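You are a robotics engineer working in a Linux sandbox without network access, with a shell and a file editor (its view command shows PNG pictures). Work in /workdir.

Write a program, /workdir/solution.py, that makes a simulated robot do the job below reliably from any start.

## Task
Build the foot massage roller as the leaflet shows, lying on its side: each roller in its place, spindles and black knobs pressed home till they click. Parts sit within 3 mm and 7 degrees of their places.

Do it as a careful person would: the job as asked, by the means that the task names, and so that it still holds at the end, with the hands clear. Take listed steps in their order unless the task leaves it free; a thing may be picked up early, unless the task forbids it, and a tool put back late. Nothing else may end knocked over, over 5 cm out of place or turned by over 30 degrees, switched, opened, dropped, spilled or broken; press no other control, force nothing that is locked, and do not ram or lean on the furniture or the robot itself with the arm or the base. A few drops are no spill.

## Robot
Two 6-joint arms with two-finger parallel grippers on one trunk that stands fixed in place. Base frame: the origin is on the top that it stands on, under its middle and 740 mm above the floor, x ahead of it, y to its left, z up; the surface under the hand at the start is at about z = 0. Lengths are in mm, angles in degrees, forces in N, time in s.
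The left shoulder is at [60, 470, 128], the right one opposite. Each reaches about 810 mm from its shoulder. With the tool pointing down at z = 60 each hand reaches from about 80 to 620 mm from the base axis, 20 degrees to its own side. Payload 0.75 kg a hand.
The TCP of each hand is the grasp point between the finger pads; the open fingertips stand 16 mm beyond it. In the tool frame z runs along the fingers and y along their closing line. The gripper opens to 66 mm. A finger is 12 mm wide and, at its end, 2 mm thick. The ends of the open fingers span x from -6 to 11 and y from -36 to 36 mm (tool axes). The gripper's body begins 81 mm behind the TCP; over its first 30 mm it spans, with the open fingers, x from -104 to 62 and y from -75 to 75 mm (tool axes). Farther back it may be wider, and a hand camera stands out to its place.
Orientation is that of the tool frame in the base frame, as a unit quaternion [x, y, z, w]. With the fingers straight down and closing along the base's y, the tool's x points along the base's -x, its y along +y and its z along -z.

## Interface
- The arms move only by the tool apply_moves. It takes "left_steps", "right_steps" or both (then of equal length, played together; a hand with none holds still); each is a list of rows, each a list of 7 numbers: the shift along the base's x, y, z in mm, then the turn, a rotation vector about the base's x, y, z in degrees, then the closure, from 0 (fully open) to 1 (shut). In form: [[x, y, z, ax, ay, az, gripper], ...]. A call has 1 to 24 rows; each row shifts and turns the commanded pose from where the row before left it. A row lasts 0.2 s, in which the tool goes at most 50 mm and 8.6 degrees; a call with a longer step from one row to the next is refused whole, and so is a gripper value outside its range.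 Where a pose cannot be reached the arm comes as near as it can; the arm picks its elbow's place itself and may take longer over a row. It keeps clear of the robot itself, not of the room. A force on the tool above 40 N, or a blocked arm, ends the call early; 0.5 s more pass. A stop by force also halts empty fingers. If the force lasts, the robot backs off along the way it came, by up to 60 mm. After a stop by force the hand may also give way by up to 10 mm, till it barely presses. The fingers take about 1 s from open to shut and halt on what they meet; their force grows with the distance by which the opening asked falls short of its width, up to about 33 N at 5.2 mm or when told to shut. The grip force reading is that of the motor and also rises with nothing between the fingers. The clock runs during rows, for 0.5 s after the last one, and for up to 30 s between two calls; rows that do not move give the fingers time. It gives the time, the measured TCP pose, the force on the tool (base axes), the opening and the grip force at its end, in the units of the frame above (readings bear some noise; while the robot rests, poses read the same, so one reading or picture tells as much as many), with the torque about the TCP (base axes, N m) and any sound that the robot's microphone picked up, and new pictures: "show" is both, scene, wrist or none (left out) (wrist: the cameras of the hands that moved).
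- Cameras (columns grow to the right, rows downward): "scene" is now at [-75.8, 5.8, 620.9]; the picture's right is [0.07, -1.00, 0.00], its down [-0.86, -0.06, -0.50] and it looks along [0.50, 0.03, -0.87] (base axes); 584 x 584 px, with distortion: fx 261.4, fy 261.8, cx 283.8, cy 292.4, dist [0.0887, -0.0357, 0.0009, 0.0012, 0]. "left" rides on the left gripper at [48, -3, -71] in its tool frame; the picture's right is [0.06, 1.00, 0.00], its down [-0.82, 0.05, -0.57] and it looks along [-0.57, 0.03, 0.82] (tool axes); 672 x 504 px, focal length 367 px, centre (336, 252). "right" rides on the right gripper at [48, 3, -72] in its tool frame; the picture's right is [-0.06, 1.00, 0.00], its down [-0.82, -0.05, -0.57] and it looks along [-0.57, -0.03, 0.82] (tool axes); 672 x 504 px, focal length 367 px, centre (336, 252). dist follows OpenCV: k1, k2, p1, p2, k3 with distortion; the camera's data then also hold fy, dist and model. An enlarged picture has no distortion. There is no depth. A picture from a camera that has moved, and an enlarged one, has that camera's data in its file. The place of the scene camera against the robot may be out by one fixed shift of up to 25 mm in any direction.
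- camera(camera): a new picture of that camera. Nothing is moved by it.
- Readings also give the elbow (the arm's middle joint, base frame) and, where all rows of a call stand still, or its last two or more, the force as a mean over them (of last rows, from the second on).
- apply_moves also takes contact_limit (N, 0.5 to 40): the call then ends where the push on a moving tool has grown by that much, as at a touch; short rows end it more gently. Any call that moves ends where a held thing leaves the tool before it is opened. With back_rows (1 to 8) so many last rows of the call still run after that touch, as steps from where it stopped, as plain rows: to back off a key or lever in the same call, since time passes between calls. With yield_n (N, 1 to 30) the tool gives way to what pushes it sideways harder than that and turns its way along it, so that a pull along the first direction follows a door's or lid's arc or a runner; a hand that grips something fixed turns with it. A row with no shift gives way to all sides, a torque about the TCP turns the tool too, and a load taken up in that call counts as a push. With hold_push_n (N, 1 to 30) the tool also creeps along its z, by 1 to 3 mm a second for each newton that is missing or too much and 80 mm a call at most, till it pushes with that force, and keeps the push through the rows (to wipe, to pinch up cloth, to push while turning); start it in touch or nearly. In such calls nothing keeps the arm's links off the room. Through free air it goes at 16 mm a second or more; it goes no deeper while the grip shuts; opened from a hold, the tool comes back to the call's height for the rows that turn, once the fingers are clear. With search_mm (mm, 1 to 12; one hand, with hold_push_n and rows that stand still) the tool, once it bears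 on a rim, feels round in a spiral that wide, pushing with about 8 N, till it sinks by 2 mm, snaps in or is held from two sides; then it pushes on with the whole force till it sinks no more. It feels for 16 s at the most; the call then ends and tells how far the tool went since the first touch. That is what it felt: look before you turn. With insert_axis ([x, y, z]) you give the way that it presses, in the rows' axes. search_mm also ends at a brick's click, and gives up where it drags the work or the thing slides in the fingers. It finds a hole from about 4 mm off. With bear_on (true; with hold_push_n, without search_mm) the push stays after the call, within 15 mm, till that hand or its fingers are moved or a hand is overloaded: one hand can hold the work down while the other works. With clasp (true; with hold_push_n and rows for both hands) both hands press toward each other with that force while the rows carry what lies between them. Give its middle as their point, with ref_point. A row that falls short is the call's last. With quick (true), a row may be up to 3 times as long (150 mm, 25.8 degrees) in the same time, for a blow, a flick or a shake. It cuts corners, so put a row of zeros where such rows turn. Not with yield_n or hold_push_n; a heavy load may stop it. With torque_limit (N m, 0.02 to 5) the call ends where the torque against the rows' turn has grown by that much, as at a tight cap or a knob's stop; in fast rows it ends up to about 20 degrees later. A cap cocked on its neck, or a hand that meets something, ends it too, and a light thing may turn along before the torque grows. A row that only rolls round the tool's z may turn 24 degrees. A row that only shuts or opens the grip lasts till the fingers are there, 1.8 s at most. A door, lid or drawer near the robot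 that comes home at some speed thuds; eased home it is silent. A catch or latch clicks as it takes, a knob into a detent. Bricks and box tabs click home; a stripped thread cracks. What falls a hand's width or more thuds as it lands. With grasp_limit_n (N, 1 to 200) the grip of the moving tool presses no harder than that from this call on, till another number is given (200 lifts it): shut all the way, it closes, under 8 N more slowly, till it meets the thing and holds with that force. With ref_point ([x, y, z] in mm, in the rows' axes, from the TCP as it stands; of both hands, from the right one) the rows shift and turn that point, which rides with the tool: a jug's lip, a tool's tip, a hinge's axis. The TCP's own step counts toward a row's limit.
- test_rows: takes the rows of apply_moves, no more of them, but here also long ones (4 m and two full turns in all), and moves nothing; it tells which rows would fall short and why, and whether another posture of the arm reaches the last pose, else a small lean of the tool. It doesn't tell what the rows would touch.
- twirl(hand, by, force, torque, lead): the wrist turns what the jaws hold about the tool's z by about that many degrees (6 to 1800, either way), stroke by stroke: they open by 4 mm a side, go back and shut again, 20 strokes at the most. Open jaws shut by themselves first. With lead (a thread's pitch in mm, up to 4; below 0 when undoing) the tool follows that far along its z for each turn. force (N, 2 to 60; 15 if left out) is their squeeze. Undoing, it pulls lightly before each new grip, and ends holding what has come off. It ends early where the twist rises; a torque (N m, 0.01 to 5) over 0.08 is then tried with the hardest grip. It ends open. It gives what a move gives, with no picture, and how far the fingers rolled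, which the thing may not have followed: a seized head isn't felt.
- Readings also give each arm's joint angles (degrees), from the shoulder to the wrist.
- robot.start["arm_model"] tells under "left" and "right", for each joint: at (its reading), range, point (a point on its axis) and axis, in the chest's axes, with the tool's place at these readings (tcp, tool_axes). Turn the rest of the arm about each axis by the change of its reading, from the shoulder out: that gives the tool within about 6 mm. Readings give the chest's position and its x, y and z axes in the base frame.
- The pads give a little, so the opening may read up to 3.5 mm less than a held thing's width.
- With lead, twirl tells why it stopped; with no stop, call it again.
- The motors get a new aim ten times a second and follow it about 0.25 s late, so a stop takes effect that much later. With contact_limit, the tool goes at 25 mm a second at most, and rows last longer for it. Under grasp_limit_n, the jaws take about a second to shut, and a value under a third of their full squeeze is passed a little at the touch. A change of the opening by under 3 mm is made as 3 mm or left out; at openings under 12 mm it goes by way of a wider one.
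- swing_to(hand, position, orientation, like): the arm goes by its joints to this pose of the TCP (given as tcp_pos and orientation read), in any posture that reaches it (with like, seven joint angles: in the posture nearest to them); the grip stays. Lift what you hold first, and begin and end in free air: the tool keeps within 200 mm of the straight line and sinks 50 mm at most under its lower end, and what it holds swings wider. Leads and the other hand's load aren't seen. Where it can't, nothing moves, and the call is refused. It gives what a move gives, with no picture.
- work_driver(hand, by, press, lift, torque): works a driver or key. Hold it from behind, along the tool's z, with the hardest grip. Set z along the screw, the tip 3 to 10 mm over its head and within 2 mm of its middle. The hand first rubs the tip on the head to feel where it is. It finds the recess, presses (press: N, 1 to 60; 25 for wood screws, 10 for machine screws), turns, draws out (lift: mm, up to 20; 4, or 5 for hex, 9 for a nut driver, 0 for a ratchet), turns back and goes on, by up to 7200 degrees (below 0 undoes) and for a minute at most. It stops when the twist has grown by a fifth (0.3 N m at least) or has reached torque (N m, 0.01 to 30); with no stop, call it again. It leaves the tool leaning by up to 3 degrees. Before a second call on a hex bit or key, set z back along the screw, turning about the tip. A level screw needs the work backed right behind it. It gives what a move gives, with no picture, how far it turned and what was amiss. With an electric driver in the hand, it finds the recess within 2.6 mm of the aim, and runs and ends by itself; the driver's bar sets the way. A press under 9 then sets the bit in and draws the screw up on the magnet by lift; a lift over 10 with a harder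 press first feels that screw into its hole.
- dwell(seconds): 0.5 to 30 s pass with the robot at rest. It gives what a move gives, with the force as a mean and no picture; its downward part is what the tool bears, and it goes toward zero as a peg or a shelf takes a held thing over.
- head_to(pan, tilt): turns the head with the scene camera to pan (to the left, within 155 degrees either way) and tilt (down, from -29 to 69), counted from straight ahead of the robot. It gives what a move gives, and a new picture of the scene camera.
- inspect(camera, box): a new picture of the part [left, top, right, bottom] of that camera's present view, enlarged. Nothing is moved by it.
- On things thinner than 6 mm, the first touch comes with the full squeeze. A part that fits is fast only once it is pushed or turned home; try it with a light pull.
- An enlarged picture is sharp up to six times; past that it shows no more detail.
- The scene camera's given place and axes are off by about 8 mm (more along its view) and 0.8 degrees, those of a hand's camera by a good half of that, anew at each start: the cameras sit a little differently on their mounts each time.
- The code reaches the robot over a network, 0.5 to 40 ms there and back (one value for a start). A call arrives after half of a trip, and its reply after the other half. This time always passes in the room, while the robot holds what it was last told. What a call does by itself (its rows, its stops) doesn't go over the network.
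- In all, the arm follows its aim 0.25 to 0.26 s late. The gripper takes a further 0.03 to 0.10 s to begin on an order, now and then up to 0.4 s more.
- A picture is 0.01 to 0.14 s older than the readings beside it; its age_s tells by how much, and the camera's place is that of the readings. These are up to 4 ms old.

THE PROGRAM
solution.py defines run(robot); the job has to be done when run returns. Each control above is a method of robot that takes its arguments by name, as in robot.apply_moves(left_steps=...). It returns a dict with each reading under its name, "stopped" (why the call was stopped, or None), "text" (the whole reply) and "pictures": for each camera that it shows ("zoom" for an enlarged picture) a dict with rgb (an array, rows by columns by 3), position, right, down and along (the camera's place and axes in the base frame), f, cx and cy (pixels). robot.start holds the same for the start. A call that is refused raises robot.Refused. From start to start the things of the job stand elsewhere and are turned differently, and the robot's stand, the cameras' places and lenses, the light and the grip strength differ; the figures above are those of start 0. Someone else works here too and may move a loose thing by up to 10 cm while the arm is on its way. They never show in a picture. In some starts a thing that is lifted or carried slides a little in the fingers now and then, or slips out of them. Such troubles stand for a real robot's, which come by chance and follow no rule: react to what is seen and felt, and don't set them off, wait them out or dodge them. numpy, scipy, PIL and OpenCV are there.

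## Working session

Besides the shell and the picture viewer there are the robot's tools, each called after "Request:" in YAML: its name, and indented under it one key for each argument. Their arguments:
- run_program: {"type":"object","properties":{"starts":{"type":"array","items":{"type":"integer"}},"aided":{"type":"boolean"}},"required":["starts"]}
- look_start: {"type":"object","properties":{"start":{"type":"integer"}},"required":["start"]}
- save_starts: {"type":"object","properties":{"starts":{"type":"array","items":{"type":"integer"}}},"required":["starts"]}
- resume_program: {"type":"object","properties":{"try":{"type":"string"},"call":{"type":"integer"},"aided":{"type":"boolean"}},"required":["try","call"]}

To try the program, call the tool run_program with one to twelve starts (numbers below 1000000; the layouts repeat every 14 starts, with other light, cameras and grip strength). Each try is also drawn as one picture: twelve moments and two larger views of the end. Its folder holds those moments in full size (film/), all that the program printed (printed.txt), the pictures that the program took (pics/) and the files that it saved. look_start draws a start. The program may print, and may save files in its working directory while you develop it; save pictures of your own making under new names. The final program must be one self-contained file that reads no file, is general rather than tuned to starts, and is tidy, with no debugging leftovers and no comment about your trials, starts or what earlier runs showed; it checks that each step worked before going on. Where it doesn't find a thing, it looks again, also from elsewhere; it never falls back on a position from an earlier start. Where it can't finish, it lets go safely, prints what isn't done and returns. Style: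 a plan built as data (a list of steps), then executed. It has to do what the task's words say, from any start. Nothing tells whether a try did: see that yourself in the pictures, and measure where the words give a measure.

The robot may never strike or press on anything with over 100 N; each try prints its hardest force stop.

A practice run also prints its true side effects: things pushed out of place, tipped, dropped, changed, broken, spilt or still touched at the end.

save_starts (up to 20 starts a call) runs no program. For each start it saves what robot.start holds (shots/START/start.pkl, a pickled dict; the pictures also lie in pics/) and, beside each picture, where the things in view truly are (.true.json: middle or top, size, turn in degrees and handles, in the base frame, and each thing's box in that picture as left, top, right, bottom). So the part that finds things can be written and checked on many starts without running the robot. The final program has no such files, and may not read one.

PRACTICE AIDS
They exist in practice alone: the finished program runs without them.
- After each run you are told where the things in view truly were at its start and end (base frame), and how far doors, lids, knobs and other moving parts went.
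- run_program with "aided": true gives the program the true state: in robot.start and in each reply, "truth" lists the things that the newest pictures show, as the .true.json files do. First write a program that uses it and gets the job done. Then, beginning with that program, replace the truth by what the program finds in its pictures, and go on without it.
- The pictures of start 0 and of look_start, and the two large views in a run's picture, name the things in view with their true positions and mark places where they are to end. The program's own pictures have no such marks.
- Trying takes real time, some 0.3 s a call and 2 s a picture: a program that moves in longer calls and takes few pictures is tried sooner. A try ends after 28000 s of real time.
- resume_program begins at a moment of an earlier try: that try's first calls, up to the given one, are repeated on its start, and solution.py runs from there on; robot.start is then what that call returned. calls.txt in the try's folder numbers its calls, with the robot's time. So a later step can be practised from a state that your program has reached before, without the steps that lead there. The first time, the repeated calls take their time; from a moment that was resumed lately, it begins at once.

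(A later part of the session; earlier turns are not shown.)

```bash
cd /workdir/dev; cat src/3*.py src/4*.py
```

```text
# ---------------------------------------------------------------- the arms

UPPER_ARM, FOREARM, WRIST_TO_TCP = np.array([59.55, 0, 300]), 300.0, 199.8
FULL_GAP = 66.0
JOINT_FRICTION = np.array([0.37, 0.62, 0.43, 0.14, 0.15, 0.28]) * DEG  # how far a joint trails its aim
JOINT_SCATTER = np.array([0.10, 0.14, 0.16, 0.11, 0.08, 0.18]) * DEG
JOINT_STIFFNESS = np.array([4, 5, 5, 1, 1, 1]) * 1000 / DEG  # N mm / rad
LAG_TRUST = np.array([0.5, 0.55, 0.6, 0.35, 0.35, 0.45])
JOINT_SETS = [list(joints) for n in range(1, 7) for joints in itertools.combinations(range(6), n)]
# What the readings may be off by: joint zeros, joints giving under weight, the camera's mount, the arm's foot.
ARM_ERRORS = np.r_[np.array([1.5, 1.5, 1.5, 3, 2, 3]) * DEG, np.full(6, 0.25 * DEG), sigmas(5, 0.5), [1.5] * 3]


class Linkage:
    """The geometry of one arm, and the errors of its readings as far as they are known."""

    def __init__(self, side, start):
        self.side, self.inward = side, -1 if side == "left" else 1
        self.shoulder = np.array([60, -470 * self.inward, start["chest position"][2]])
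        self.berth = shift(300, -450 * self.inward, 245) @ pointing(5 * self.inward)
        self.errors = np.zeros(len(ARM_ERRORS))
        self.picture = start["pictures"][side]
        self.mount = inverse(self.chain(self.angles_read(start))[0]) @ given_pose(self.picture)

    def chain(self, angles):
        """The pose of the TCP as the motors reckon it, and a point on each joint's axis, and the axes."""
        pose, points, axes = np.eye(4), [], []
        links = (self.shoulder, (0, 0, 0), UPPER_ARM, (0, 0, FOREARM), (0, 0, 0), (0, 0, 0))
        for link, axis, angle in zip(links, "zyyzyz", angles):
            pose = pose @ shift(*link) @ turn(axis, angle / DEG)
            points.append(pose[:3, 3])
            axes.append(pose[:3, "xyz".index(axis)])
        return pose @ shift(z=WRIST_TO_TCP), np.array(points), np.array(axes)

    def rates(self, angles, pivot):
        """The twist about the pivot that each joint makes."""
        _, points, axes = self.chain(angles)
        return np.c_[np.cross(axes, pivot - points), axes].T

    def angles_read(self, reply):
        """The joint angles, made finer by the other readings."""
        signs = [self.inward, 1, 1, self.inward, 1, self.inward]
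        angles = np.delete(reply[f"{self.side}_joint angles"], 2) * signs * DEG
        tcp, points, _ = self.chain(angles)
        read = frame(Rotation.from_quat(reply[f"{self.side}_orientation"]).as_matrix(), reply[f"{self.side}_tcp_pos"])
        rates = np.vstack([np.eye(6), self.rates(angles, tcp[:3, 3]), self.rates(angles, points[2])[:3] * (np.arange(6) < 2)])
        misses = np.r_[np.zeros(6), twist_between(tcp, read), reply[f"{self.side}_elbow"] - points[2]]
        noise = np.r_[np.full(6, 0.03 * DEG), sigmas(0.06, 0.04), [0.1] * 3]
        return angles + np.linalg.lstsq(rates / noise[:, None], misses / noise, rcond=None)[0]

    def weight_torques(self, angles):
        tcp, points, axes = self.chain(angles)
        masses = ((0.8, (points[1] + points[2]) / 2, 1), (0.75, (points[2] + points[3]) / 2, 2),
                  (0.75, points[3] + 75 * tcp[:3, 2], 5))
        return sum((axes[:, 1] * (place - points)[:, 0] - axes[:, 0] * (place - points)[:, 1])
                   * (np.arange(6) <= last) * mass * 0.00981 for mass, place, last in masses)

    def bend(self, angles):
        return self.errors[:6] + self.errors[6:12] * self.weight_torques(angles)

    def hand_at(self, angles):
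        return shift(*self.errors[18:]) @ self.chain(angles + self.bend(angles))[0] @ FINGERTIP

    @property
    def camera_on_hand(self):
        return inverse(FINGERTIP) @ self.mount @ screw(self.errors[12:18])

    def camera_rates(self, angles):
        """The twist of the camera, about the origin, that each of the errors makes."""
        joints = self.rates(angles + self.bend(angles), -self.errors[18:])
        camera = self.hand_at(angles) @ self.camera_on_hand
        axes = camera[:3, :3]
        mount = np.block([[axes, np.cross(camera[:3, 3], axes.T).T], [0 * axes, axes]])
        return np.c_[joints, joints * self.weight_torques(angles), mount, np.eye(6, 3)]

    def solve(self, hands):
        """Joint readings for one or many poses of the hand, without the give under weight."""
        tcp = hands @ inverse(FINGERTIP)
        x, y, z = np.moveaxis(tcp[..., :3, 3] - WRIST_TO_TCP * tcp[..., :3, 2] - self.shoulder - self.errors[18:], -1, 0)
        upper, crook = np.linalg.norm(UPPER_ARM), np.arctan2(UPPER_ARM[0], UPPER_ARM[2])
        elbow = np.arccos(np.clip((x * x + y * y + z * z - upper ** 2 - FOREARM ** 2) / (2 * upper * FOREARM), -1, 1))
        lean = np.arctan2(np.hypot(x, y), z) - np.arctan2(FOREARM * np.sin(elbow), upper + FOREARM * np.cos(elbow))
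        swing, pitch = np.arctan2(y, x), lean + elbow
        along = np.stack([np.sin(pitch) * np.cos(swing), np.sin(pitch) * np.sin(swing), np.cos(pitch)], -1)
        side = np.stack([-np.sin(swing), np.cos(swing), 0 * swing], -1)
        rest = np.stack([np.cross(side, along), side, along], -2) @ tcp[..., :3, :3]
        return np.stack([swing, lean - crook, elbow + crook, np.arctan2(rest[..., 1, 2], rest[..., 0, 2]),
                         np.arccos(np.clip(rest[..., 2, 2], -1, 1)),
                         np.arctan2(rest[..., 2, 1], -rest[..., 2, 0])], -1) - self.errors[:6]

    def angles_for(self, hand):
        angles = self.solve(hand)
        return angles - self.errors[6:12] * self.weight_torques(angles)

    def leeway(self, hands):
        """How many degrees the joints have to spare in these poses."""
        swing, lean, elbow, roll, flex, spin = np.moveaxis(self.solve(hands), -1, 0) / DEG
        return np.min([75.3 - swing * self.inward, swing * self.inward + 55, 62 - lean, lean + 90, (elbow - 36) / 4,
                       160 - elbow, 160 - abs(roll), flex - 20, 121 - flex, 168 - abs(spin)], 0)

    def strain(self, hands, slack=0.0):
        """How awkward the poses are for the arm; infinite where they are out of its reach."""
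        swing, _, elbow, roll, flex, spin = np.moveaxis(self.solve(hands), -1, 0) / DEG
        strain = sum(np.maximum(excess, 0) ** 2 for excess in (
            (swing * self.inward - 70) / 5, (70 - elbow) / 16, (elbow - 135) / 15, (abs(roll) - 30) / 70,
            (55 - flex) / 20, (flex - 110) / 10, (abs(spin) - 60) / 90))
        return np.where(self.leeway(hands) + slack > 0, strain, np.inf)

    def forearm_skin(self, hand):
        _, points, axes = self.chain(self.solve(hand) + self.errors[:6])
        line = np.linspace(points[2], points[3], 20)
        return np.vstack([line + axes[2] * aside - [0, 0, 35] for aside in (-30, -15, 0, 15, 30)])


class Arm(Linkage):
    """Moves one arm. Its joints are soft, so it keeps count of how far each trails its aim."""

    def __init__(self, robot, side):
        super().__init__(side, robot.start)
        self.robot, self.lag, self.closure, self.clicks = robot, np.zeros(6), 0.0, 0
        self.load = None  # the thing in the fingers, in the hand's frame
        self.take_readings(robot.start)

    def take_readings(self, reply):
        self.angles = self.angles_read(reply)
        self.gap = reply[f"{self.side}_finger_gap"]
        self.push = reply[f"{self.side}_ft_force"][2]
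        self.clicks += "snap" in str(reply.get("heard"))

    @property
    def hand(self):
        return self.hand_at(self.angles)

    @property
    def aim(self):
        return self.angles + self.lag

    def send(self, aims, free=True, **limits):
        """Leads the joints' aims through these angles; a stop on the way is a setback.

        Where the hand is free, the way that the joints really go tells something about their lag.
        """
        rows, last = [], self.aim
        for aim in aims:
            size = twist_between(self.chain(last)[0], self.chain(aim)[0]) / sigmas(40, 7)
            pieces = int(max(np.linalg.norm(size[:3]), np.linalg.norm(size[3:]))) + 1
            poses = [self.chain(angles)[0] for angles in np.linspace(last, aim, pieces + 1)]
            rows += [twist_between(a, b) / sigmas(1, 1) for a, b in zip(poses, poses[1:])]
            last = aim
        rows = [[*map(float, row), self.closure] for row in rows + [np.zeros(6)]]
        before = expected = self.angles
        for aim in aims:
            expected = np.clip(expected, aim - JOINT_FRICTION, aim + JOINT_FRICTION)
        for first in range(0, len(rows), 24):
            reply = self.robot.apply_moves(**{f"{self.side}_steps": rows[first:first + 24]}, **limits)
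            self.take_readings(reply)
            if reply["stopped"]:
                self.lag = np.zeros(6)
            if self.load and self.gap < 4:
                kind, self.load = self.load.kind, None
                raise Setback(f"the {kind} slipped out of the fingers")
            if reply["stopped"]:
                raise Setback(f"the {self.side} arm was stopped: {reply['stopped']}")
        trust = 0.8 if abs(self.angles - before).max() > 3 * DEG else LAG_TRUST
        self.lag = last - self.angles + free * trust * (self.angles - expected)

    def follow(self, hands, **limits):
        path = [self.angles] + [self.angles_for(hand) for hand in hands]
        aims, lag = [], self.lag
        for a, b in zip(path, path[1:]):
            lag = np.where(abs(b - a) > 0.1 * DEG, np.sign(b - a) * JOINT_FRICTION, lag)
            aims.append(b + lag)
        self.send(aims, **limits)

    def line(self, goal, step=20, **limits):
        start = self.hand
        way = twist_between(start, goal)
        count = int(max(np.linalg.norm(way[:3]) / step, np.linalg.norm(way[3:]) / (5 * DEG))) + 1
        hands = np.array([screw(way * (k + 1) / count, start[:3, 3]) @ start for k in range(count)])
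        if self.leeway(goal) < min(-2.5, self.leeway(start)):
            raise Setback("that is out of the arm's reach")
        self.follow(hands, **limits)

    def miss(self, goal, point=(0, 0, 0)):
        return twist_between(self.hand @ shift(*point), goal @ shift(*point))

    def nudge(self, goal, point, tolerance, free=True):
        """One small step toward the goal. Each joint that moves adds scatter, so it moves only those worth it."""
        miss = self.miss(goal, point) / tolerance
        rates = self.rates(self.angles + self.errors[:6], carry(self.hand, point)) / tolerance[:, None]

        def outcome(joints):
            used = rates[:, joints]
            turns = np.linalg.solve(used.T @ used + np.eye(len(joints)) / (3 * DEG) ** 2, used.T @ miss)
            reverses = np.sign(turns) * self.lag[joints] < 0.3 * JOINT_FRICTION[joints]
            scatter = used * JOINT_SCATTER[joints] * np.where(reverses, 1.2, 1)
            return ((used @ turns - miss) ** 2).sum() + (scatter ** 2).sum() + 0.25 * len(joints), joints, turns

        _, joints, turns = min(map(outcome, JOINT_SETS), key=lambda result: result[0])
        aim = self.angles + np.clip(self.lag, -0.6 * JOINT_FRICTION, 0.6 * JOINT_FRICTION)
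        aim[joints] = self.angles[joints] + turns + np.sign(turns) * JOINT_FRICTION[joints]
        self.send([aim], free)

    def settle(self, goal, tolerance, point=(0, 0, 0), tries=14):
        """Brings a point of the hand within tolerance of where the goal puts it."""
        for attempt in range(tries):
            if np.all(abs(self.miss(goal, point)) < tolerance * (1 + attempt / tries)):
                return
            self.nudge(goal, point, tolerance)

    def shoulder_arc(self, point):
        """How a point of the hand moves for each radian that the shoulder leans."""
        return self.rates(self.angles + self.errors[:6], carry(self.hand, point))[:3, 1]

    def dip(self, point, depth):
        """Lowers a point of the hand by the shoulder alone, which strays least."""
        lean = -depth / self.shoulder_arc(point)[2]
        aim = self.aim
        aim[1] = self.angles[1] + lean + np.sign(lean) * JOINT_FRICTION[1]
        self.send([aim], free=False)

    def relax(self):
        """Stops pushing on whatever the hand touches."""
        if np.any(abs(self.lag) > 1.2 * JOINT_FRICTION):
            self.send([self.angles + np.clip(self.lag, -0.8 * JOINT_FRICTION, 0.8 * JOINT_FRICTION)])

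    def bear_down(self, point, step=4, most=28):
        """Pushes straight down with a point of the hand, by steps of so many newtons, till something clicks."""
        turns = -step * self.rates(self.angles + self.errors[:6], carry(self.hand, point))[2] / JOINT_STIFFNESS
        first, lag, clicks, start = self.aim, self.lag, self.clicks, self.hand
        aim = first
        while self.clicks == clicks and np.all(abs(aim - first) <= abs(turns) * (most / step - 0.5)):
            aim = aim + turns
            self.send([aim], free=False)
            if np.linalg.norm(self.miss(start, point)) > 9:
                break
        self.send(np.linspace(aim, first, 5)[1:])
        self.lag = lag
        if self.clicks == clicks:
            raise Setback("no click was heard")

    def grip(self, gap):
        self.closure = float(np.clip(1 - gap / FULL_GAP, 0, 1))
        self.send([self.aim])

    def lens(self):
        lens = Lens(self.picture, self.hand @ self.camera_on_hand)
        lens.hide_fingers(self.hand, self.gap)
        return lens

    def look(self):
        lens = self.lens()
        view = View(self.robot.camera(camera=self.side)["pictures"][self.side], lens.pose)
        view.hidden = lens.hidden
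        return view


def pointing(heading, tilt=0.0):
    """A hand that points down, its camera looking along the heading, and tilted that way."""
    return turn("z", heading) @ turn("y", 180 - tilt)


# ---------------------------------------------------------------- finding the things on the table

LARGE_THINGS = ["dark cheek", "pale cheek", "rack"]
SMALL_PARTS = ["ball roller", "ribbed roller", "studded roller", "spool roller", "knob", "spindle"]


class SceneCamera:
    """The head's camera, turned to the table for good, and the error of its given pose."""

    def __init__(self, robot):
        self.robot, self.error = robot, np.zeros(6)
        self.whole = robot.head_to(pan=0, tilt=64)["pictures"]["scene"]
        self.given = given_pose(self.whole)

    @property
    def pose(self):
        return screw(self.error, self.given[:3, 3]) @ self.given

    def zoom(self, point, half):
        """An enlarged picture round the point, that many pixels to each side."""
        whole = self.whole
        matrix = np.array([[whole["f"], 0, whole["cx"]], [0, whole["fy"], whole["cy"]], [0, 0, 1]])
        local = carry(inverse(self.pose), [point])
        middle = cv2.projectPoints(local, np.zeros(3), np.zeros(3), matrix, np.array(whole["dist"]))[0].ravel()
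        middle = np.clip(middle, half, np.array(whole["rgb"].shape[1::-1]) - half).astype(int)
        box = [int(v) for v in np.r_[middle - half, middle + half]]
        return self.robot.inspect(camera="scene", box=box)["pictures"]["zoom"]

    def close_up(self, thing):
        reach = np.linalg.norm(thing.skin - thing.middle, axis=1).max() + 20
        half = int(max(50, reach * Lens(self.whole, self.pose).pixels_per_mm(thing.middle)))
        return View(self.zoom(thing.middle, half), self.pose)

    def overview(self):
        """Both halves of the table, joined into one picture."""
        joined = {"f": 560, "cx": 600, "cy": 260, "rgb": np.zeros((620, 1200, 3), np.float32)}
        for y, columns in ((330, slice(0, 600)), (-330, slice(600, 1200))):
            half = self.zoom((130, y, 0), 152)
            scale = joined["f"] / half["f"]
            offset = [joined[key] - 0.5 - scale * (half[key] - 0.5) for key in ("cx", "cy")]
            warped = cv2.warpAffine(balanced(half["rgb"]), np.c_[np.eye(2) * scale, offset], (1200, 620))
            joined["rgb"][:, columns] = warped[:, columns]
        return View(joined, self.pose)


def large_blobs(mask, least):
    """The blobs of a mask that have at least that many pixels."""
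    solid = cv2.morphologyEx(np.uint8(mask > 0.5), cv2.MORPH_OPEN, np.ones((3, 3)))
    _, labels, stats, _ = cv2.connectedComponentsWithStats(solid)
    return np.uint8(np.r_[False, stats[1:, cv2.CC_STAT_AREA] >= least][labels])


def hull_of(mask):
    return cv2.approxPolyDP(cv2.convexHull(cv2.findNonZero(mask)), 3, True)[:, 0]


def leaflet_skin(corners):
    """Points all over the leaflet's stand, which leans back from the side of its outline that is nearest."""
    a, b = min(zip(corners, np.roll(corners, 1, 0)),
               key=lambda side: np.linalg.norm(sum(side)) - 4 * min(np.linalg.norm(side[0] - side[1]), 250))
    back = unit(np.cross([0, 0, 1], b - a))
    back *= np.sign(back @ a)
    along, depth = grid(span(-10, np.linalg.norm(b - a) + 10, 1.3), span(-2, 200, 1.3)).T[..., None]
    return a + along * unit(b - a) + depth * back + np.minimum(depth * 1.8 + 5, 330) * [0, 0, 1]


def open_table(view):
    """The pixels in which parts may be looked for, the corners of the table, and the leaflet."""
    mat = large_blobs(view.masks["mat"], 15000)
    if not mat.any():
        raise Setback("the table is not in sight")
    table, leaflet = np.zeros_like(mat), np.zeros((0, 3))
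    paint_hull(table, hull_of(mat), 1)
    table = cv2.erode(table, np.ones((5, 5)))
    paper = large_blobs(view.masks["white"] * (1 - view.masks["pale"]) * table, 600)
    if paper.any():
        paint_hull(table, hull_of(paper), 0, 4)
        leaflet = leaflet_skin(view.at_height(hull_of(paper), 0))
    scale = view.pixels_per_mm(view.at_height(view.centre[None], 0)[0])
    table[cv2.dilate(large_blobs(view.masks["black"], (48 * scale) ** 2), np.ones((9, 9))) > 0] = 0
    paint_hull(table, view.project(np.vstack([ring(58, z, 10)[0] for z in (0, 55)])), 0)
    return table, view.at_height(hull_of(mat), 0), leaflet


def blobs_like(view, table, shape):
    """Where blobs of the shape's colour lie, the thickest first, and which way each stretches."""
    mask = cv2.morphologyEx(np.uint8(view.masks[shape.colour] * table > 0.4), cv2.MORPH_CLOSE, np.ones((3, 3)))
    cv2.drawContours(mask, cv2.findContours(mask, cv2.RETR_EXTERNAL, cv2.CHAIN_APPROX_SIMPLE)[0], -1, 1, -1)
    size = np.sort(shape.high - shape.low)
    pixels = np.argwhere(mask)[:, ::-1]
    points = view.at_height(pixels, size[0] / 2)
    thickness = cv2.distanceTransform(mask, cv2.DIST_L2, 3)[mask > 0] * ((points - view.eye) @ view.pose[:3, 2]) / view.focal
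    left = thickness > 0.24 * size[1]
    while left.any():
        middle = deepest = points[np.argmax(thickness * left)]
        for _ in range(1 if size[2] < 100 else 4):
            near = np.linalg.norm(points - middle, axis=1) < 0.6 * size[2]
            middle = points[near].mean(0)
        stretch = np.linalg.eigh(np.cov(points[near, :2].T))[1][:, 1]
        yield middle, np.arctan2(stretch[1], stretch[0]) / DEG
        left &= ~near & (np.linalg.norm(points - deepest, axis=1) > 0.3 * size[2])


def ways_to_rest(kind, middle, stretch):
    """The poses in which a part may rest there, the usual one first."""
    shape = SHAPES[kind]
    place = shift(*middle[:2]) @ turn("z", stretch)
    if isinstance(shape, Board):
        return [place, place @ turn("z", 180)]
    lying = shift(z=shape.high[0]) @ turn("y", 90) @ shift(z=-shape.height / 2)
    if kind == "spindle":
        return [place @ lying]
    poses = [place] + [place @ turn("z", angle) @ lying for angle in range(0, 180 if shape.bore else 360, 30)]
    return poses if shape.bore else poses + [place @ shift(z=shape.height) @ turn("y", 180)]


def grounded(view, fit, resting):
    """The fit, moved along the line of sight till it is as high and as level as the resting thing."""
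    point = [0, 0, resting.shape.height] if resting.upright else resting.shape.middle
    levelled = turn("z", twist_between(resting.pose, fit.thing.pose)[5] / DEG) @ resting.pose
    target = view.at_height(view.project(carry(fit.thing.pose, [point])), carry(levelled, point)[2])[0]
    return fit._replace(thing=resting.at(shift(*(target - carry(levelled, point))) @ levelled))


def identify(view, kind, middle, stretch, others, enough=0.7):
    """The best fit of a part at that place, however it rests."""
    fits, long = [], np.ptp(SHAPES[kind].skin) > 100
    for pose in ways_to_rest(kind, middle, stretch):
        thing = Thing(kind, pose)
        spread = np.diag(sigmas(15, [0.5, 0.5, 8]) if long else sigmas(4, [0.5, 0.5, 12]))
        fits.append(grounded(view, track(view, thing, spread, others), thing))
        if not long and fits[0].edges > enough:
            break
    return max(fits, key=lambda fit: fit.merit + 0.04 * fit.thing.upright)


def cross_off(view, table, thing):
    for shape, pose in thing.solids:
        paint_hull(table, view.project(carry(pose, shape.skin[::3])), 0, 3)


def find_large(view, table, kind, known, others):
    """Finds a cheek or the rack: where it was, or else anywhere."""
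    fits = [track(view, known, on_table(3, 1), others)] if known else []
    if not fits or fits[0].merit < 0.6:
        if known:
            guesses = [search(view, known, on_table(45, 20), others, 3000, seed) for seed in range(3)]
            fits += [track(view, guess, on_table(3, 1), others) for guess in guesses]
        if not known or len(known.pieces) == 1:
            blobs = itertools.islice(blobs_like(view, table, SHAPES[kind]), 4)
            fits += [identify(view, kind, middle, stretch, others) for middle, stretch in blobs]
    best = max(fits, key=lambda fit: fit.merit, default=None)
    return best.thing if best and best.merit > 0.45 else None


def spindles_in(rack):
    return [Thing("spindle", rack.pose @ slot) for slot in RACK_SLOTS]


def recalled(view, known, rack):
    """The known things, but for those whose place the picture shows bare. A rack is full at first."""
    before = one_of(known, "rack")
    if rack and not before:
        known = known + spindles_in(rack)
    elif rack:
        moved = rack.pose @ inverse(before.pose)
        known = [thing.at(moved @ thing.pose) if thing.kind == "spindle" and thing.upright else thing for thing in known]
    return [thing for thing in known if sample(view.masks["mat"], view.project(thing.skin[::9])).mean() < 0.6]


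def find_things(view, table, known, wanted):
    """Everything on the table. wanted tells how many loose things of each kind there have to be."""
    found = []
    for kind in LARGE_THINGS:
        thing = find_large(view, table, kind, one_of(known, kind), found) if wanted[kind] else None
        if thing:
            cross_off(view, table, thing)
            found.append(thing)
    rack = one_of(found, "rack")
    known = recalled(view, known, rack)
    for thing in known:
        if thing.kind == "spindle" and thing.upright:
            cross_off(view, table, thing)
    for kind in LARGE_THINGS + SMALL_PARTS:
        missing = wanted[kind] - sum(thing.kind == kind for thing in found)
        if not missing:
            continue
        blobs = itertools.islice(blobs_like(view, table, SHAPES[kind]), missing + 3 if kind in SMALL_PARTS else 0)
        fits = [identify(view, kind, middle, stretch, found, 0.55) for middle, stretch in blobs]
        rated = [(fit.merit, fit.thing) for fit in fits] + [(0.58, thing) for thing in known if thing.kind == kind]
        if kind == "spindle" and rack:
            rated += [(fit_edges(view, thing, thing, np.diag(sigmas(2, 0.7)), [rack]).edges, thing) for thing in spindles_in(rack)]
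        for merit, thing in sorted(rated, key=lambda rating: -rating[0]):
            if missing and merit > 0.48 and not any(thing.clashes_with(other) for other in found):
                cross_off(view, table, thing)
                found.append(thing)
                missing -= 1
    return found
```

```bash
cd /workdir/dev; cat src/5*.py src/6*.py src/7*.py
```

```text
# ---------------------------------------------------------------- keeping clear of things

MAST = np.vstack([grid(span(-50, 50, 1.5), span(-50, 50, 1.5), [60]), grid(span(-150, 30, 1.5), span(-30, 30, 1.5), [700])])
MAST = MAST[(MAST[:, 2] > 60) | (np.hypot(MAST[:, 0], MAST[:, 1]) < 51)]
WIDE, HEADROOM = 18, 18  # margins, sideways and upward, for a hand on its way


class Terrain:
    """The height of whatever stands on the table, on a grid."""
    CELL, CORNER, SIZE = 2.0, np.array([-450, -800]), (650, 800)

    def __init__(self, skins, floor=0.0):
        points = np.vstack([MAST, *skins])
        self.maps = {0: np.full(self.SIZE, floor, np.float32)}
        np.maximum.at(self.maps[0], self.cells(points), points[:, 2].astype(np.float32))

    def cells(self, points):
        cells = np.round((points[..., :2] - self.CORNER) / self.CELL).astype(int)
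        return cells[..., 0].clip(0, self.SIZE[0] - 1), cells[..., 1].clip(0, self.SIZE[1] - 1)

    def overlap(self, points, margin):
        """How far the points have to rise to be above all that is within the margin of them."""
        if margin not in self.maps:
            size = 2 * int(margin / self.CELL) + 1
            self.maps[margin] = cv2.dilate(self.maps[0], cv2.getStructuringElement(cv2.MORPH_ELLIPSE, (size, size)))
        return float((self.maps[margin][self.cells(points)] - points[:, 2]).max())


def moving_skin(gap, load=None):
    """Points on the hand and what it holds, in the hand's frame."""
    return np.vstack([hand_skin(gap)] + ([load.skin[::5]] if load else []))


def rise_needed(arm, terrain, hand, skin, headroom=HEADROOM):
    return max(0.0, terrain.overlap(np.vstack([carry(hand, skin), arm.forearm_skin(hand)]), WIDE) + headroom)


def route(arm, terrain, start, goal, skin, headroom=HEADROOM):
    """Poses from above the start to above the goal, over and round what is in the way."""
    first, last = arm.solve(start), arm.solve(goal)
    wrist = [0, 0, -WRIST_TO_TCP] - FINGERTIP[:3, 3]
    a, b = carry(start, wrist), carry(goal, wrist)
    length = np.linalg.norm(b - a)
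    count = int(max(length / 22, abs(last - first)[3:].max() / (4 * DEG), abs(last - first)[[0, 5]].sum() / (6 * DEG))) + 2
    shares = np.linspace(0, 1, count)
    turned = [arm.chain(first + (last - first) * share + arm.errors[:6])[0][:3, :3] for share in shares]
    aside = unit(np.cross([0, 0, 1], b - a))
    slack = max(1.0, 0.3 - min(arm.leeway(start), arm.leeway(goal)))
    routes = []
    for bulge in (0, 0.15, -0.15, 0.3, -0.3):
        way = a + np.outer(shares, b - a) + np.outer(np.sin(np.pi * shares).clip(0) ** 0.7, aside * bulge * length)
        hands = np.array([frame(rotation, place - rotation @ wrist) for rotation, place in zip(turned, way)])
        heights = np.array([hand[2, 3] + rise_needed(arm, terrain, hand, skin, headroom) for hand in hands])
        heights = np.minimum(np.maximum.accumulate(heights), np.maximum.accumulate(heights[::-1])[::-1])
        hands[:, 2, 3] = (heights - 15 * abs(np.arange(count)[:, None] - np.arange(count))).max(1)
        cost = arm.strain(hands, slack).max() + hands[:, 2, 3].max() / 40 + 5 * abs(bulge)
        routes.append((cost, hands))
    cost, hands = min(routes, key=lambda option: option[0])
    return hands if np.isfinite(cost) else None


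def travel(arm, terrain, goal, headroom=HEADROOM):
    """Goes straight up as far as needed, across, and straight down to the goal."""
    hands = route(arm, terrain, arm.hand, goal, moving_skin(arm.gap, arm.load), headroom)
    if hands is None:
        raise Setback(f"the {arm.side} arm finds no way there")
    if hands[0, 2, 3] > arm.hand[2, 3] + 3:
        arm.line(hands[0], 12)
    arm.follow(hands[1:])
    if np.any(abs(arm.miss(hands[-1])) > sigmas(3, 2)):
        arm.line(hands[-1])
    if hands[-1, 2, 3] > goal[2, 3] + 3:
        arm.line(goal, 12)


def park(arm, terrain):
    if np.any(abs(arm.miss(arm.berth)) > sigmas(25, 12)):
        travel(arm, terrain, arm.berth)


def go_to_look(arm, terrain, targets, gain, random, headroom=30):
    """Takes the hand's camera to where it gains most, of poses that look at the targets; tells whether it went."""
    lens, skin, options = arm.lens(), hand_skin(arm.gap), []
    for target in targets:
        bearing = np.arctan2(*(target - arm.shoulder)[1::-1]) / DEG
        hand = pointing(bearing + random.uniform(-130, 130), random.uniform(-15, 45))
        hand = shift(*(target - hand[:3, :3] @ [-0.3, 0, 1] * random.uniform(70, 260))) @ hand
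        if arm.leeway(hand) > 3 and not rise_needed(arm, terrain, hand, skin, headroom):
            lens.pose = hand @ arm.camera_on_hand
            options.append((gain(arm, lens, hand) - 0.3 * arm.strain(hand), hand))
    for merit, hand in sorted(options, key=lambda option: -option[0]):
        if np.isfinite(merit) and route(arm, terrain, arm.hand, hand, skin, headroom) is not None:
            travel(arm, terrain, hand, headroom)
            return True
    return False


def look_around(arms, terrain, things, kind, first_eye):
    """Looks for a part with the hands' cameras, above all where that eye could not see."""
    random, solids = np.random.default_rng(), [solid for thing in things for solid in thing.solids]
    places = grid(span(-60, 600, 20), span(-600, 600, 20), [12])
    unseen = 1 + 15.0 * rays_blocked(first_eye, places, solids)

    def in_sight(lens):
        seen = lens.shows(places) & (np.linalg.norm(places - lens.eye, axis=1) < 480)
        seen[seen] = ~rays_blocked(lens.eye, places[seen], solids)
        return seen

    for arm in arms:
        found = []
        for _ in range(5):
            targets = random.choice(places, 150, p=unseen / unseen.sum())
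            if not found and go_to_look(arm, terrain, targets, lambda _, lens, __: unseen @ in_sight(lens) / 20, random):
                view = arm.look()
                unseen[in_sight(view)] *= 0.2
                table = open_table(view)[0] & ~view.hidden
                for thing in things:
                    cross_off(view, table, thing)
                found = find_things(view, table, [], Counter([kind]))
        park(arm, terrain)
        if found:
            return found
    return []


# ---------------------------------------------------------------- bringing arms and cameras into one frame

Sight = namedtuple("Sight", "arm angles lens owners marks pixels")
SCENE_ERRORS = sigmas(15, 0.8)
PLACE_ERRORS = np.array([30, 30, 10 * DEG])


class Calibration:
    """Finds the errors of the arms and cameras from how they all see the bores and tops of the parts."""

    def __init__(self, arms, scene, things):
        self.arms, self.scene, self.surveyed = arms, scene, list(things)
        self.things, self.sights = list(things), []
        self.priors = np.r_[ARM_ERRORS, ARM_ERRORS, SCENE_ERRORS, np.tile(PLACE_ERRORS, len(things))]
        self.state, self.covariance = np.zeros(len(self.priors)), np.diag(self.priors ** 2)
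        count = len(ARM_ERRORS)
        self.slots = {arms[0]: slice(0, count), arms[1]: slice(count, 2 * count), None: slice(2 * count, 2 * count + 6)}
        self.places = 2 * count + 6 + np.arange(3 * len(things)).reshape(-1, 3)

    def marks_in_sight(self, lens, thing):
        points = carry(thing.pose, thing.shape.marks)
        steep = unit(lens.eye - points)[:, 2] > 0.55
        return lens.shows(points) & steep & thing.upright & (thing.kind != "knob")

    def add(self, view, things, arm=None):
        """Notes where a picture shows the things; tells whether that were enough."""
        owners, marks, pixels = [], [], []
        for index, thing in enumerate(things):
            if self.marks_in_sight(view, thing).any():
                others = things[:index] + things[index + 1:]
                fit = track(view, thing, np.diag(sigmas([2, 2, 2 if arm else 12], 1)), others)
                points = carry(fit.thing.pose, thing.shape.marks)
                shown = self.marks_in_sight(view, fit.thing) & (fit.merit > 0.55) & (fit.share > 0.4)
                shown &= ~rays_blocked(view.eye, points, [solid for other in others for solid in other.solids])
                owners += [index] * shown.sum()
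                marks += list(thing.shape.marks[shown])
                pixels += list(view.project(points[shown]))
        if len(set(owners)) < 2 or len(owners) < 4:
            return False
        self.sights.append(Sight(arm, arm and arm.angles, view.lens, np.array(owners), np.array(marks), np.array(pixels)))
        self.adjust()
        return True

    def misses(self, sight):
        """How far each mark of a sight is from where it is expected, and how that answers the errors."""
        arm, lens = sight.arm, sight.lens
        lens.pose = arm.hand_at(sight.angles) @ arm.camera_on_hand if arm else self.scene.pose
        points = np.array([carry(self.things[i].pose, mark) for i, mark in zip(sight.owners, sight.marks)])
        rates = np.zeros((len(points), 2, len(self.state)))
        rates[..., self.slots[arm]] = -(lens.pixel_rates(points) @ arm.camera_rates(sight.angles) if arm
                                        else lens.pixel_rates(points, lens.eye))
        pivots = np.array([self.things[i].middle for i in sight.owners])
        for row, own, index in zip(rates, lens.pixel_rates(points, pivots), sight.owners):
            row[:, self.places[index]] = own[:, [0, 1, 5]]
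        return sight.pixels - lens.project(points), rates

    def adjust(self):
        for tolerance in (100, 20, 5, 2, 1, 1):
            misses, rates = map(np.concatenate, zip(*map(self.misses, self.sights)))
            weights = np.repeat(1 / (1 + (misses ** 2).sum(1) / tolerance ** 2), 2) / 0.5 ** 2
            rates = rates.reshape(len(weights), -1)
            self.covariance = np.linalg.inv(rates.T @ (rates * weights[:, None]) + np.diag(self.priors ** -2))
            self.state = self.state + self.covariance @ (rates.T @ (weights * misses.ravel()) - self.state / self.priors ** 2)
            for arm in self.arms:
                arm.errors = self.state[self.slots[arm]]
            self.scene.error = self.state[self.slots[None]]
            self.things = [thing.at(screw(np.r_[x, y, 0, 0, 0, angle], thing.middle) @ thing.pose)
                           for thing, (x, y, angle) in zip(self.surveyed, self.state[self.places])]

    def doubt(self, arm, angles, pivot):
        """The covariance of the twist, about the pivot, between the arm's camera and the dark cheek."""
        rates = np.zeros((6, len(self.state)))
        rates[:, self.slots[arm]] = about(arm.camera_rates(angles), np.zeros(3), pivot)
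        rates[:, self.places[0]] = -about(np.eye(6)[:, [0, 1, 5]], self.things[0].middle, pivot)
        return rates @ self.covariance @ rates.T + np.diag(sigmas(1, 0.15) ** 2)

    def look(self, arm):
        view = arm.look()
        near = [thing for thing in self.things if np.linalg.norm(thing.middle - view.eye) < 520]
        if not near:
            return False
        origin = shift(*np.mean([thing.middle for thing in near], 0))
        group = Thing("knob", origin, [(thing.kind, inverse(origin) @ thing.pose) for thing in near])
        spread = 1.3 * np.linalg.cholesky(self.doubt(arm, arm.angles, group.middle))
        group = track(view, search(view, group, spread, (), 4000), spread / 4).thing
        return self.add(view, [thing.at(group.pose @ inverse(origin) @ thing.pose) for thing in self.things], arm)

    def gain(self, arm, lens, hand):
        """How much a picture from that pose of the hand would tell."""
        points = np.vstack([carry(thing.pose, thing.shape.marks)[self.marks_in_sight(lens, thing)] for thing in self.things])
        if len(points) < 6:
            return -np.inf
        rates = lens.pixel_rates(points, points.mean(0)).reshape(-1, 6)
        return np.linalg.slogdet(np.eye(6) + rates.T @ rates @ self.doubt(arm, arm.solve(hand), points.mean(0)))[1]

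    def run(self, leaflet, pictures=10):
        random = np.random.default_rng(0)
        targets = [thing.middle for thing in self.things + self.things[:1] * len(self.things)]
        for arm in self.arms:
            taken = 0
            for _ in range(2 * pictures):
                floor, headroom = (140, 45) if taken < 2 else (40, 30)
                terrain = Terrain([leaflet] + [thing.skin for thing in self.things], floor)
                if go_to_look(arm, terrain, random.choice(targets, 400), self.gain, random, headroom):
                    taken += self.look(arm)
                if taken == pictures:
                    break
            park(arm, terrain)
            if taken < pictures / 2:
                raise Setback(f"the {arm.side} hand's camera does not make out the parts")



# ---------------------------------------------------------------- choosing how to move a part

Grip = namedtuple("Grip", "height depth width opening")  # depth: how far the fingers reach past that height
GRIPS = {
    "dark cheek": Grip(10, 4, 43, 66), "pale cheek": Grip(9, 4, 43, 66),
    "spindle": Grip(102, 6, 10, 26), "knob": Grip(9, 4, 24, 38),
    "ball roller": Grip(18, 6, 37, 51), "ribbed roller": Grip(18, 6, 34, 48),
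    "studded roller": Grip(18, 6, 34, 48), "spool roller": Grip(27, 4, 32, 48)}
PLAY = 9  # how much wider than a part the fingers open to leave it
STAND_OFF = 70  # how far from a part the hand stops to look at it
TIP_IN_VIEW = 26  # how far a held part may stand out sideways with its tip in the picture
RELAY_COST = 6  # of setting a part down on its way

Leg = namedtuple("Leg", "arm thing grasp hold seat")  # grasp: the hand on the part before the fingers shut; hold: after


class Seat(namedtuple("Seat", "host place entry")):
    """A place for a part, on a host or on the table, and how far above it the part meets its guide."""

    @property
    def pose(self):
        return self.host.pose @ self.place if self.host else self.place


@functools.lru_cache(None)
def holds(kind):
    """Poses of the hand on a part, in the part's frame, each with its cost."""
    grip, options = GRIPS[kind], []
    if isinstance(SHAPES[kind], Board):
        ways = [(x, 2.3, heading, grip.depth) for x in (0, 25, -25, 48, -48) for heading in (0, 180)]
    else:
        ways = [(0, 0, 0, depth) for depth in ([grip.depth, 1.5] if kind == "spindle" else [grip.depth])]
    tilts = [-50, -35, -20, 0, 10, 20, 30, 40, 48, 55, 61] + [125, 145, 165] * (kind == "knob")
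    for (x, y, heading, depth), tilt in itertools.product(ways, tilts):
        height = min(grip.height, max(45, TIP_IN_VIEW / np.sin(max(tilt, 1) * DEG)))
        hold = shift(x, y, height) @ pointing(heading, tilt) @ shift(z=depth)
        if not SHAPES[kind].contains(carry(shift(z=-3) @ hold, hand_skin(grip.opening))).any():
            options.append((hold, abs(x) / 20 + 2 * (depth < grip.depth) + 2.5 * (tilt < 0)))
    return options


def stances(thing, hold, skews=(0,)):
    """Poses that are as good as the part's own for a hand that holds it so, and their costs.

    A board that is taken askew turns straight as the fingers shut.
    """
    if isinstance(thing.shape, Board):
        pivot = shift(*carry(hold, [0, 0, -9]))
        return np.array([thing.pose @ pivot @ turn("z", skew) @ inverse(pivot) for skew in skews]), np.abs(skews) / 5
    if abs(thing.pose[2, 2]) > 0.9:
        poses = [thing.pose @ turn("z", spin) for spin in range(0, 360, 10)]
    else:
        ends = [thing.pose] + [thing.pose @ shift(z=thing.shape.height) @ turn("y", 180)] * (thing.kind != "knob")
        closing = np.arctan2(hold[1, 1], hold[0, 1])
        poses = [pose @ turn("z", (np.arctan2(pose[2, 1], pose[2, 0]) - closing) / DEG + side)
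                 for pose in ends for side in (90, -90)]
    return np.array(poses), np.zeros(len(poses))


def awkwardness(arm, hands, rise, back=0):
    """The cost of working in these poses, and of rising or backing off from them."""
    lean = np.arccos(np.clip(-hands[:, 2, 2], -1, 1)) / DEG
    strains = arm.strain(hands), arm.strain(shift(z=rise) @ hands, 1), arm.strain(hands @ shift(z=-back), 1)
    return np.where(lean < 66, (lean / 50) ** 2 + np.dot([0.6, 0.2, 0.2], strains), np.inf)


def room_for(arm, hand, gap):
    """Points on the hand and forearm, lowered the more, the farther they are from the fingertips."""
    skin = hand_skin(gap)
    points = carry(hand, skin) - np.outer(np.linalg.norm(skin[:, ::2], axis=1), [0, 0, 0.04])
    return np.vstack([points, arm.forearm_skin(hand)])


def room_to_take(arm, thing, hand, hold):
    points = room_for(arm, hand, GRIPS[thing.kind].opening)
    points = [points - back * hand[:3, 2] for back in span(0, STAND_OFF, 24)]
    if isinstance(thing.shape, Board):
        points.append(thing.at(shift(z=3) @ hand @ inverse(hold)).skin[::9])
    return np.vstack(points)


def room_to_put(arm, load, hand, seat):
    points = room_for(arm, hand, GRIPS[load.kind].width + PLAY)
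    return points if seat.host else np.vstack([points, carry(shift(z=3) @ hand, load.skin[::9])])


def tightness(terrain, points):
    return next((cost for margin, cost in ((16, 0), (8, 0.8), (4, 3)) if terrain.overlap(points, margin) < -0.3), np.inf)


def cheapest(costs, extra):
    """The least of costs[k] + extra(k), and its k; extra is slow and never below zero."""
    best = np.inf, 0
    for k in np.argsort(costs):
        if costs[k] >= best[0]:
            break
        best = min(best, (costs[k] + extra(k), k))
    return best


def way_to_take(arm, terrain, thing, hold):
    """The cost of taking the part by that hold, and the pose of the hand for it."""
    poses, costs = stances(thing, hold, (0, 5, -5, 10, -10, 15, -15, 20, -20))
    hands = poses @ hold
    cost, k = cheapest(costs + awkwardness(arm, hands, 65, STAND_OFF),
                       lambda k: tightness(terrain, room_to_take(arm, thing, hands[k], hold)))
    return cost, hands[k]


def way_to_put(arm, terrain, load, seat):
    """The cost of seating a load, the pose of the hand for it, and how far short of it the hand has to let go.

    Only a roller may be let go short; it slides down its spindle by itself.
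    """
    hold = inverse(load.pose)
    hands = stances(load.at(seat.pose), hold)[0] @ hold
    slides = np.zeros(len(hands))

    def extra(k):
        points = room_to_put(arm, load, hands[k], seat)
        if not (seat.host and isinstance(load.shape, Roller)):
            return tightness(terrain, points)
        slides[k] = max(0, terrain.overlap(points, 8) + 2)
        return slides[k] / 25 + max(0, slides[k] - 50) / 8 if slides[k] < seat.entry - 22 else np.inf

    cost, k = cheapest(awkwardness(arm, hands, seat.entry + 30), extra)
    return cost, hands[k], slides[k]


def hands_of(leg, terrain):
    """The load of a leg, and the poses of the hand at its start and at its end."""
    load = leg.thing.at(inverse(leg.hold))
    return load, leg.thing.pose @ leg.grasp, way_to_put(leg.arm, terrain, load, leg.seat)[1]


def passable(leg, terrain):
    """Whether the arm finds a way from its berth to the part, on to its seat, and back."""
    load, start, end = hands_of(leg, terrain)
    arm, above = leg.arm, shift(z=leg.seat.entry + 20) @ end
    trips = (arm.berth, start @ shift(z=-STAND_OFF), None), (start, above, load), (above, arm.berth, None)
    return all(route(arm, terrain, a, b, moving_skin(GRIPS[load.kind].width, held)) is not None for a, b, held in trips)


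class Choices:
    """The costs of moving one kind of part, for every arm and hold. Doubt shuffles near choices."""

    def __init__(self, arms, kind, doubt=0):
        random = np.random.default_rng(doubt)
        self.kind, self.ways = kind, [(arm, hold, cost + min(doubt, 3) * random.random())
                                      for arm in arms for hold, cost in holds(kind)]

    def taking(self, terrain, pose):
        return np.array([way_to_take(arm, terrain, Thing(self.kind, pose), hold)[0] + cost for arm, hold, cost in self.ways])

    def putting(self, terrain, seat):
        return np.array([way_to_put(arm, terrain, Thing(self.kind, inverse(hold)), seat)[0] for arm, hold, _ in self.ways])

    def first_passable(self, terrain, thing, seats, costs):
        """The cost and the leg of the cheapest move that can be made; costs has a row for each seat."""
        for index in np.argsort(costs, axis=None)[:40]:
            row, way = np.unravel_index(index, costs.shape)
            if np.isfinite(costs[row, way]):
                arm, hold, _ = self.ways[way]
                leg = Leg(arm, thing, inverse(thing.pose) @ way_to_take(arm, terrain, thing, hold)[1], hold, seats[row])
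                if passable(leg, terrain):
                    return costs[row, way], leg
        return np.inf, None

    def direct(self, terrain, thing, goal):
        costs = self.taking(terrain, thing.pose) + self.putting(terrain, goal)
        return self.first_passable(terrain, thing, [goal], costs[None])

    def by_relay(self, terrain, thing, goal, spots, later):
        """The first leg of a move by way of one or two of the spots; later is the terrain for the legs after it."""
        first = self.taking(terrain, thing.pose)
        if not spots or np.isinf(first).all():
            return np.inf, None
        taking = np.array([self.taking(later, spot.pose) for spot in spots])
        putting = np.array([self.putting(terrain, spot) for spot in spots])
        to_go = (taking + self.putting(later, goal)).min(1)
        to_go = np.minimum(to_go, RELAY_COST + (taking[:, None] + putting + to_go[:, None]).min((1, 2)))
        return self.first_passable(terrain, thing, spots, first + putting + to_go[:, None] + RELAY_COST)


def free_spots(kind, rack, terrain, corners, count=30):
    """Seats where a part of that kind may be set aside."""
    random, spots = np.random.default_rng(0), []
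    if kind == "spindle" and rack:
        spots = [Seat(rack, slot, SHAPES["rack"].height - slot[2, 3]) for slot in RACK_SLOTS
                 if terrain.overlap(carry(rack.pose @ slot, [[0, 0, 50]]), 4) < 0]
    for _ in range(3000):
        rests = ways_to_rest(kind, random.uniform((130, -380), (380, 380)), random.uniform(0, 360))
        pose = rests[1] if kind == "knob" and random.random() < 0.4 else rests[0]
        footprint = carry(pose, SHAPES[kind].skin[::23]) * [1, 1, 0]
        if terrain.overlap(footprint, 22) < 1 and cv2.pointPolygonTest(np.float32(corners[:, :2]), pose[:2, 3], True) > 110:
            spots.append(Seat(None, pose, 0))
        if len(spots) == count:
            break
    return spots
```

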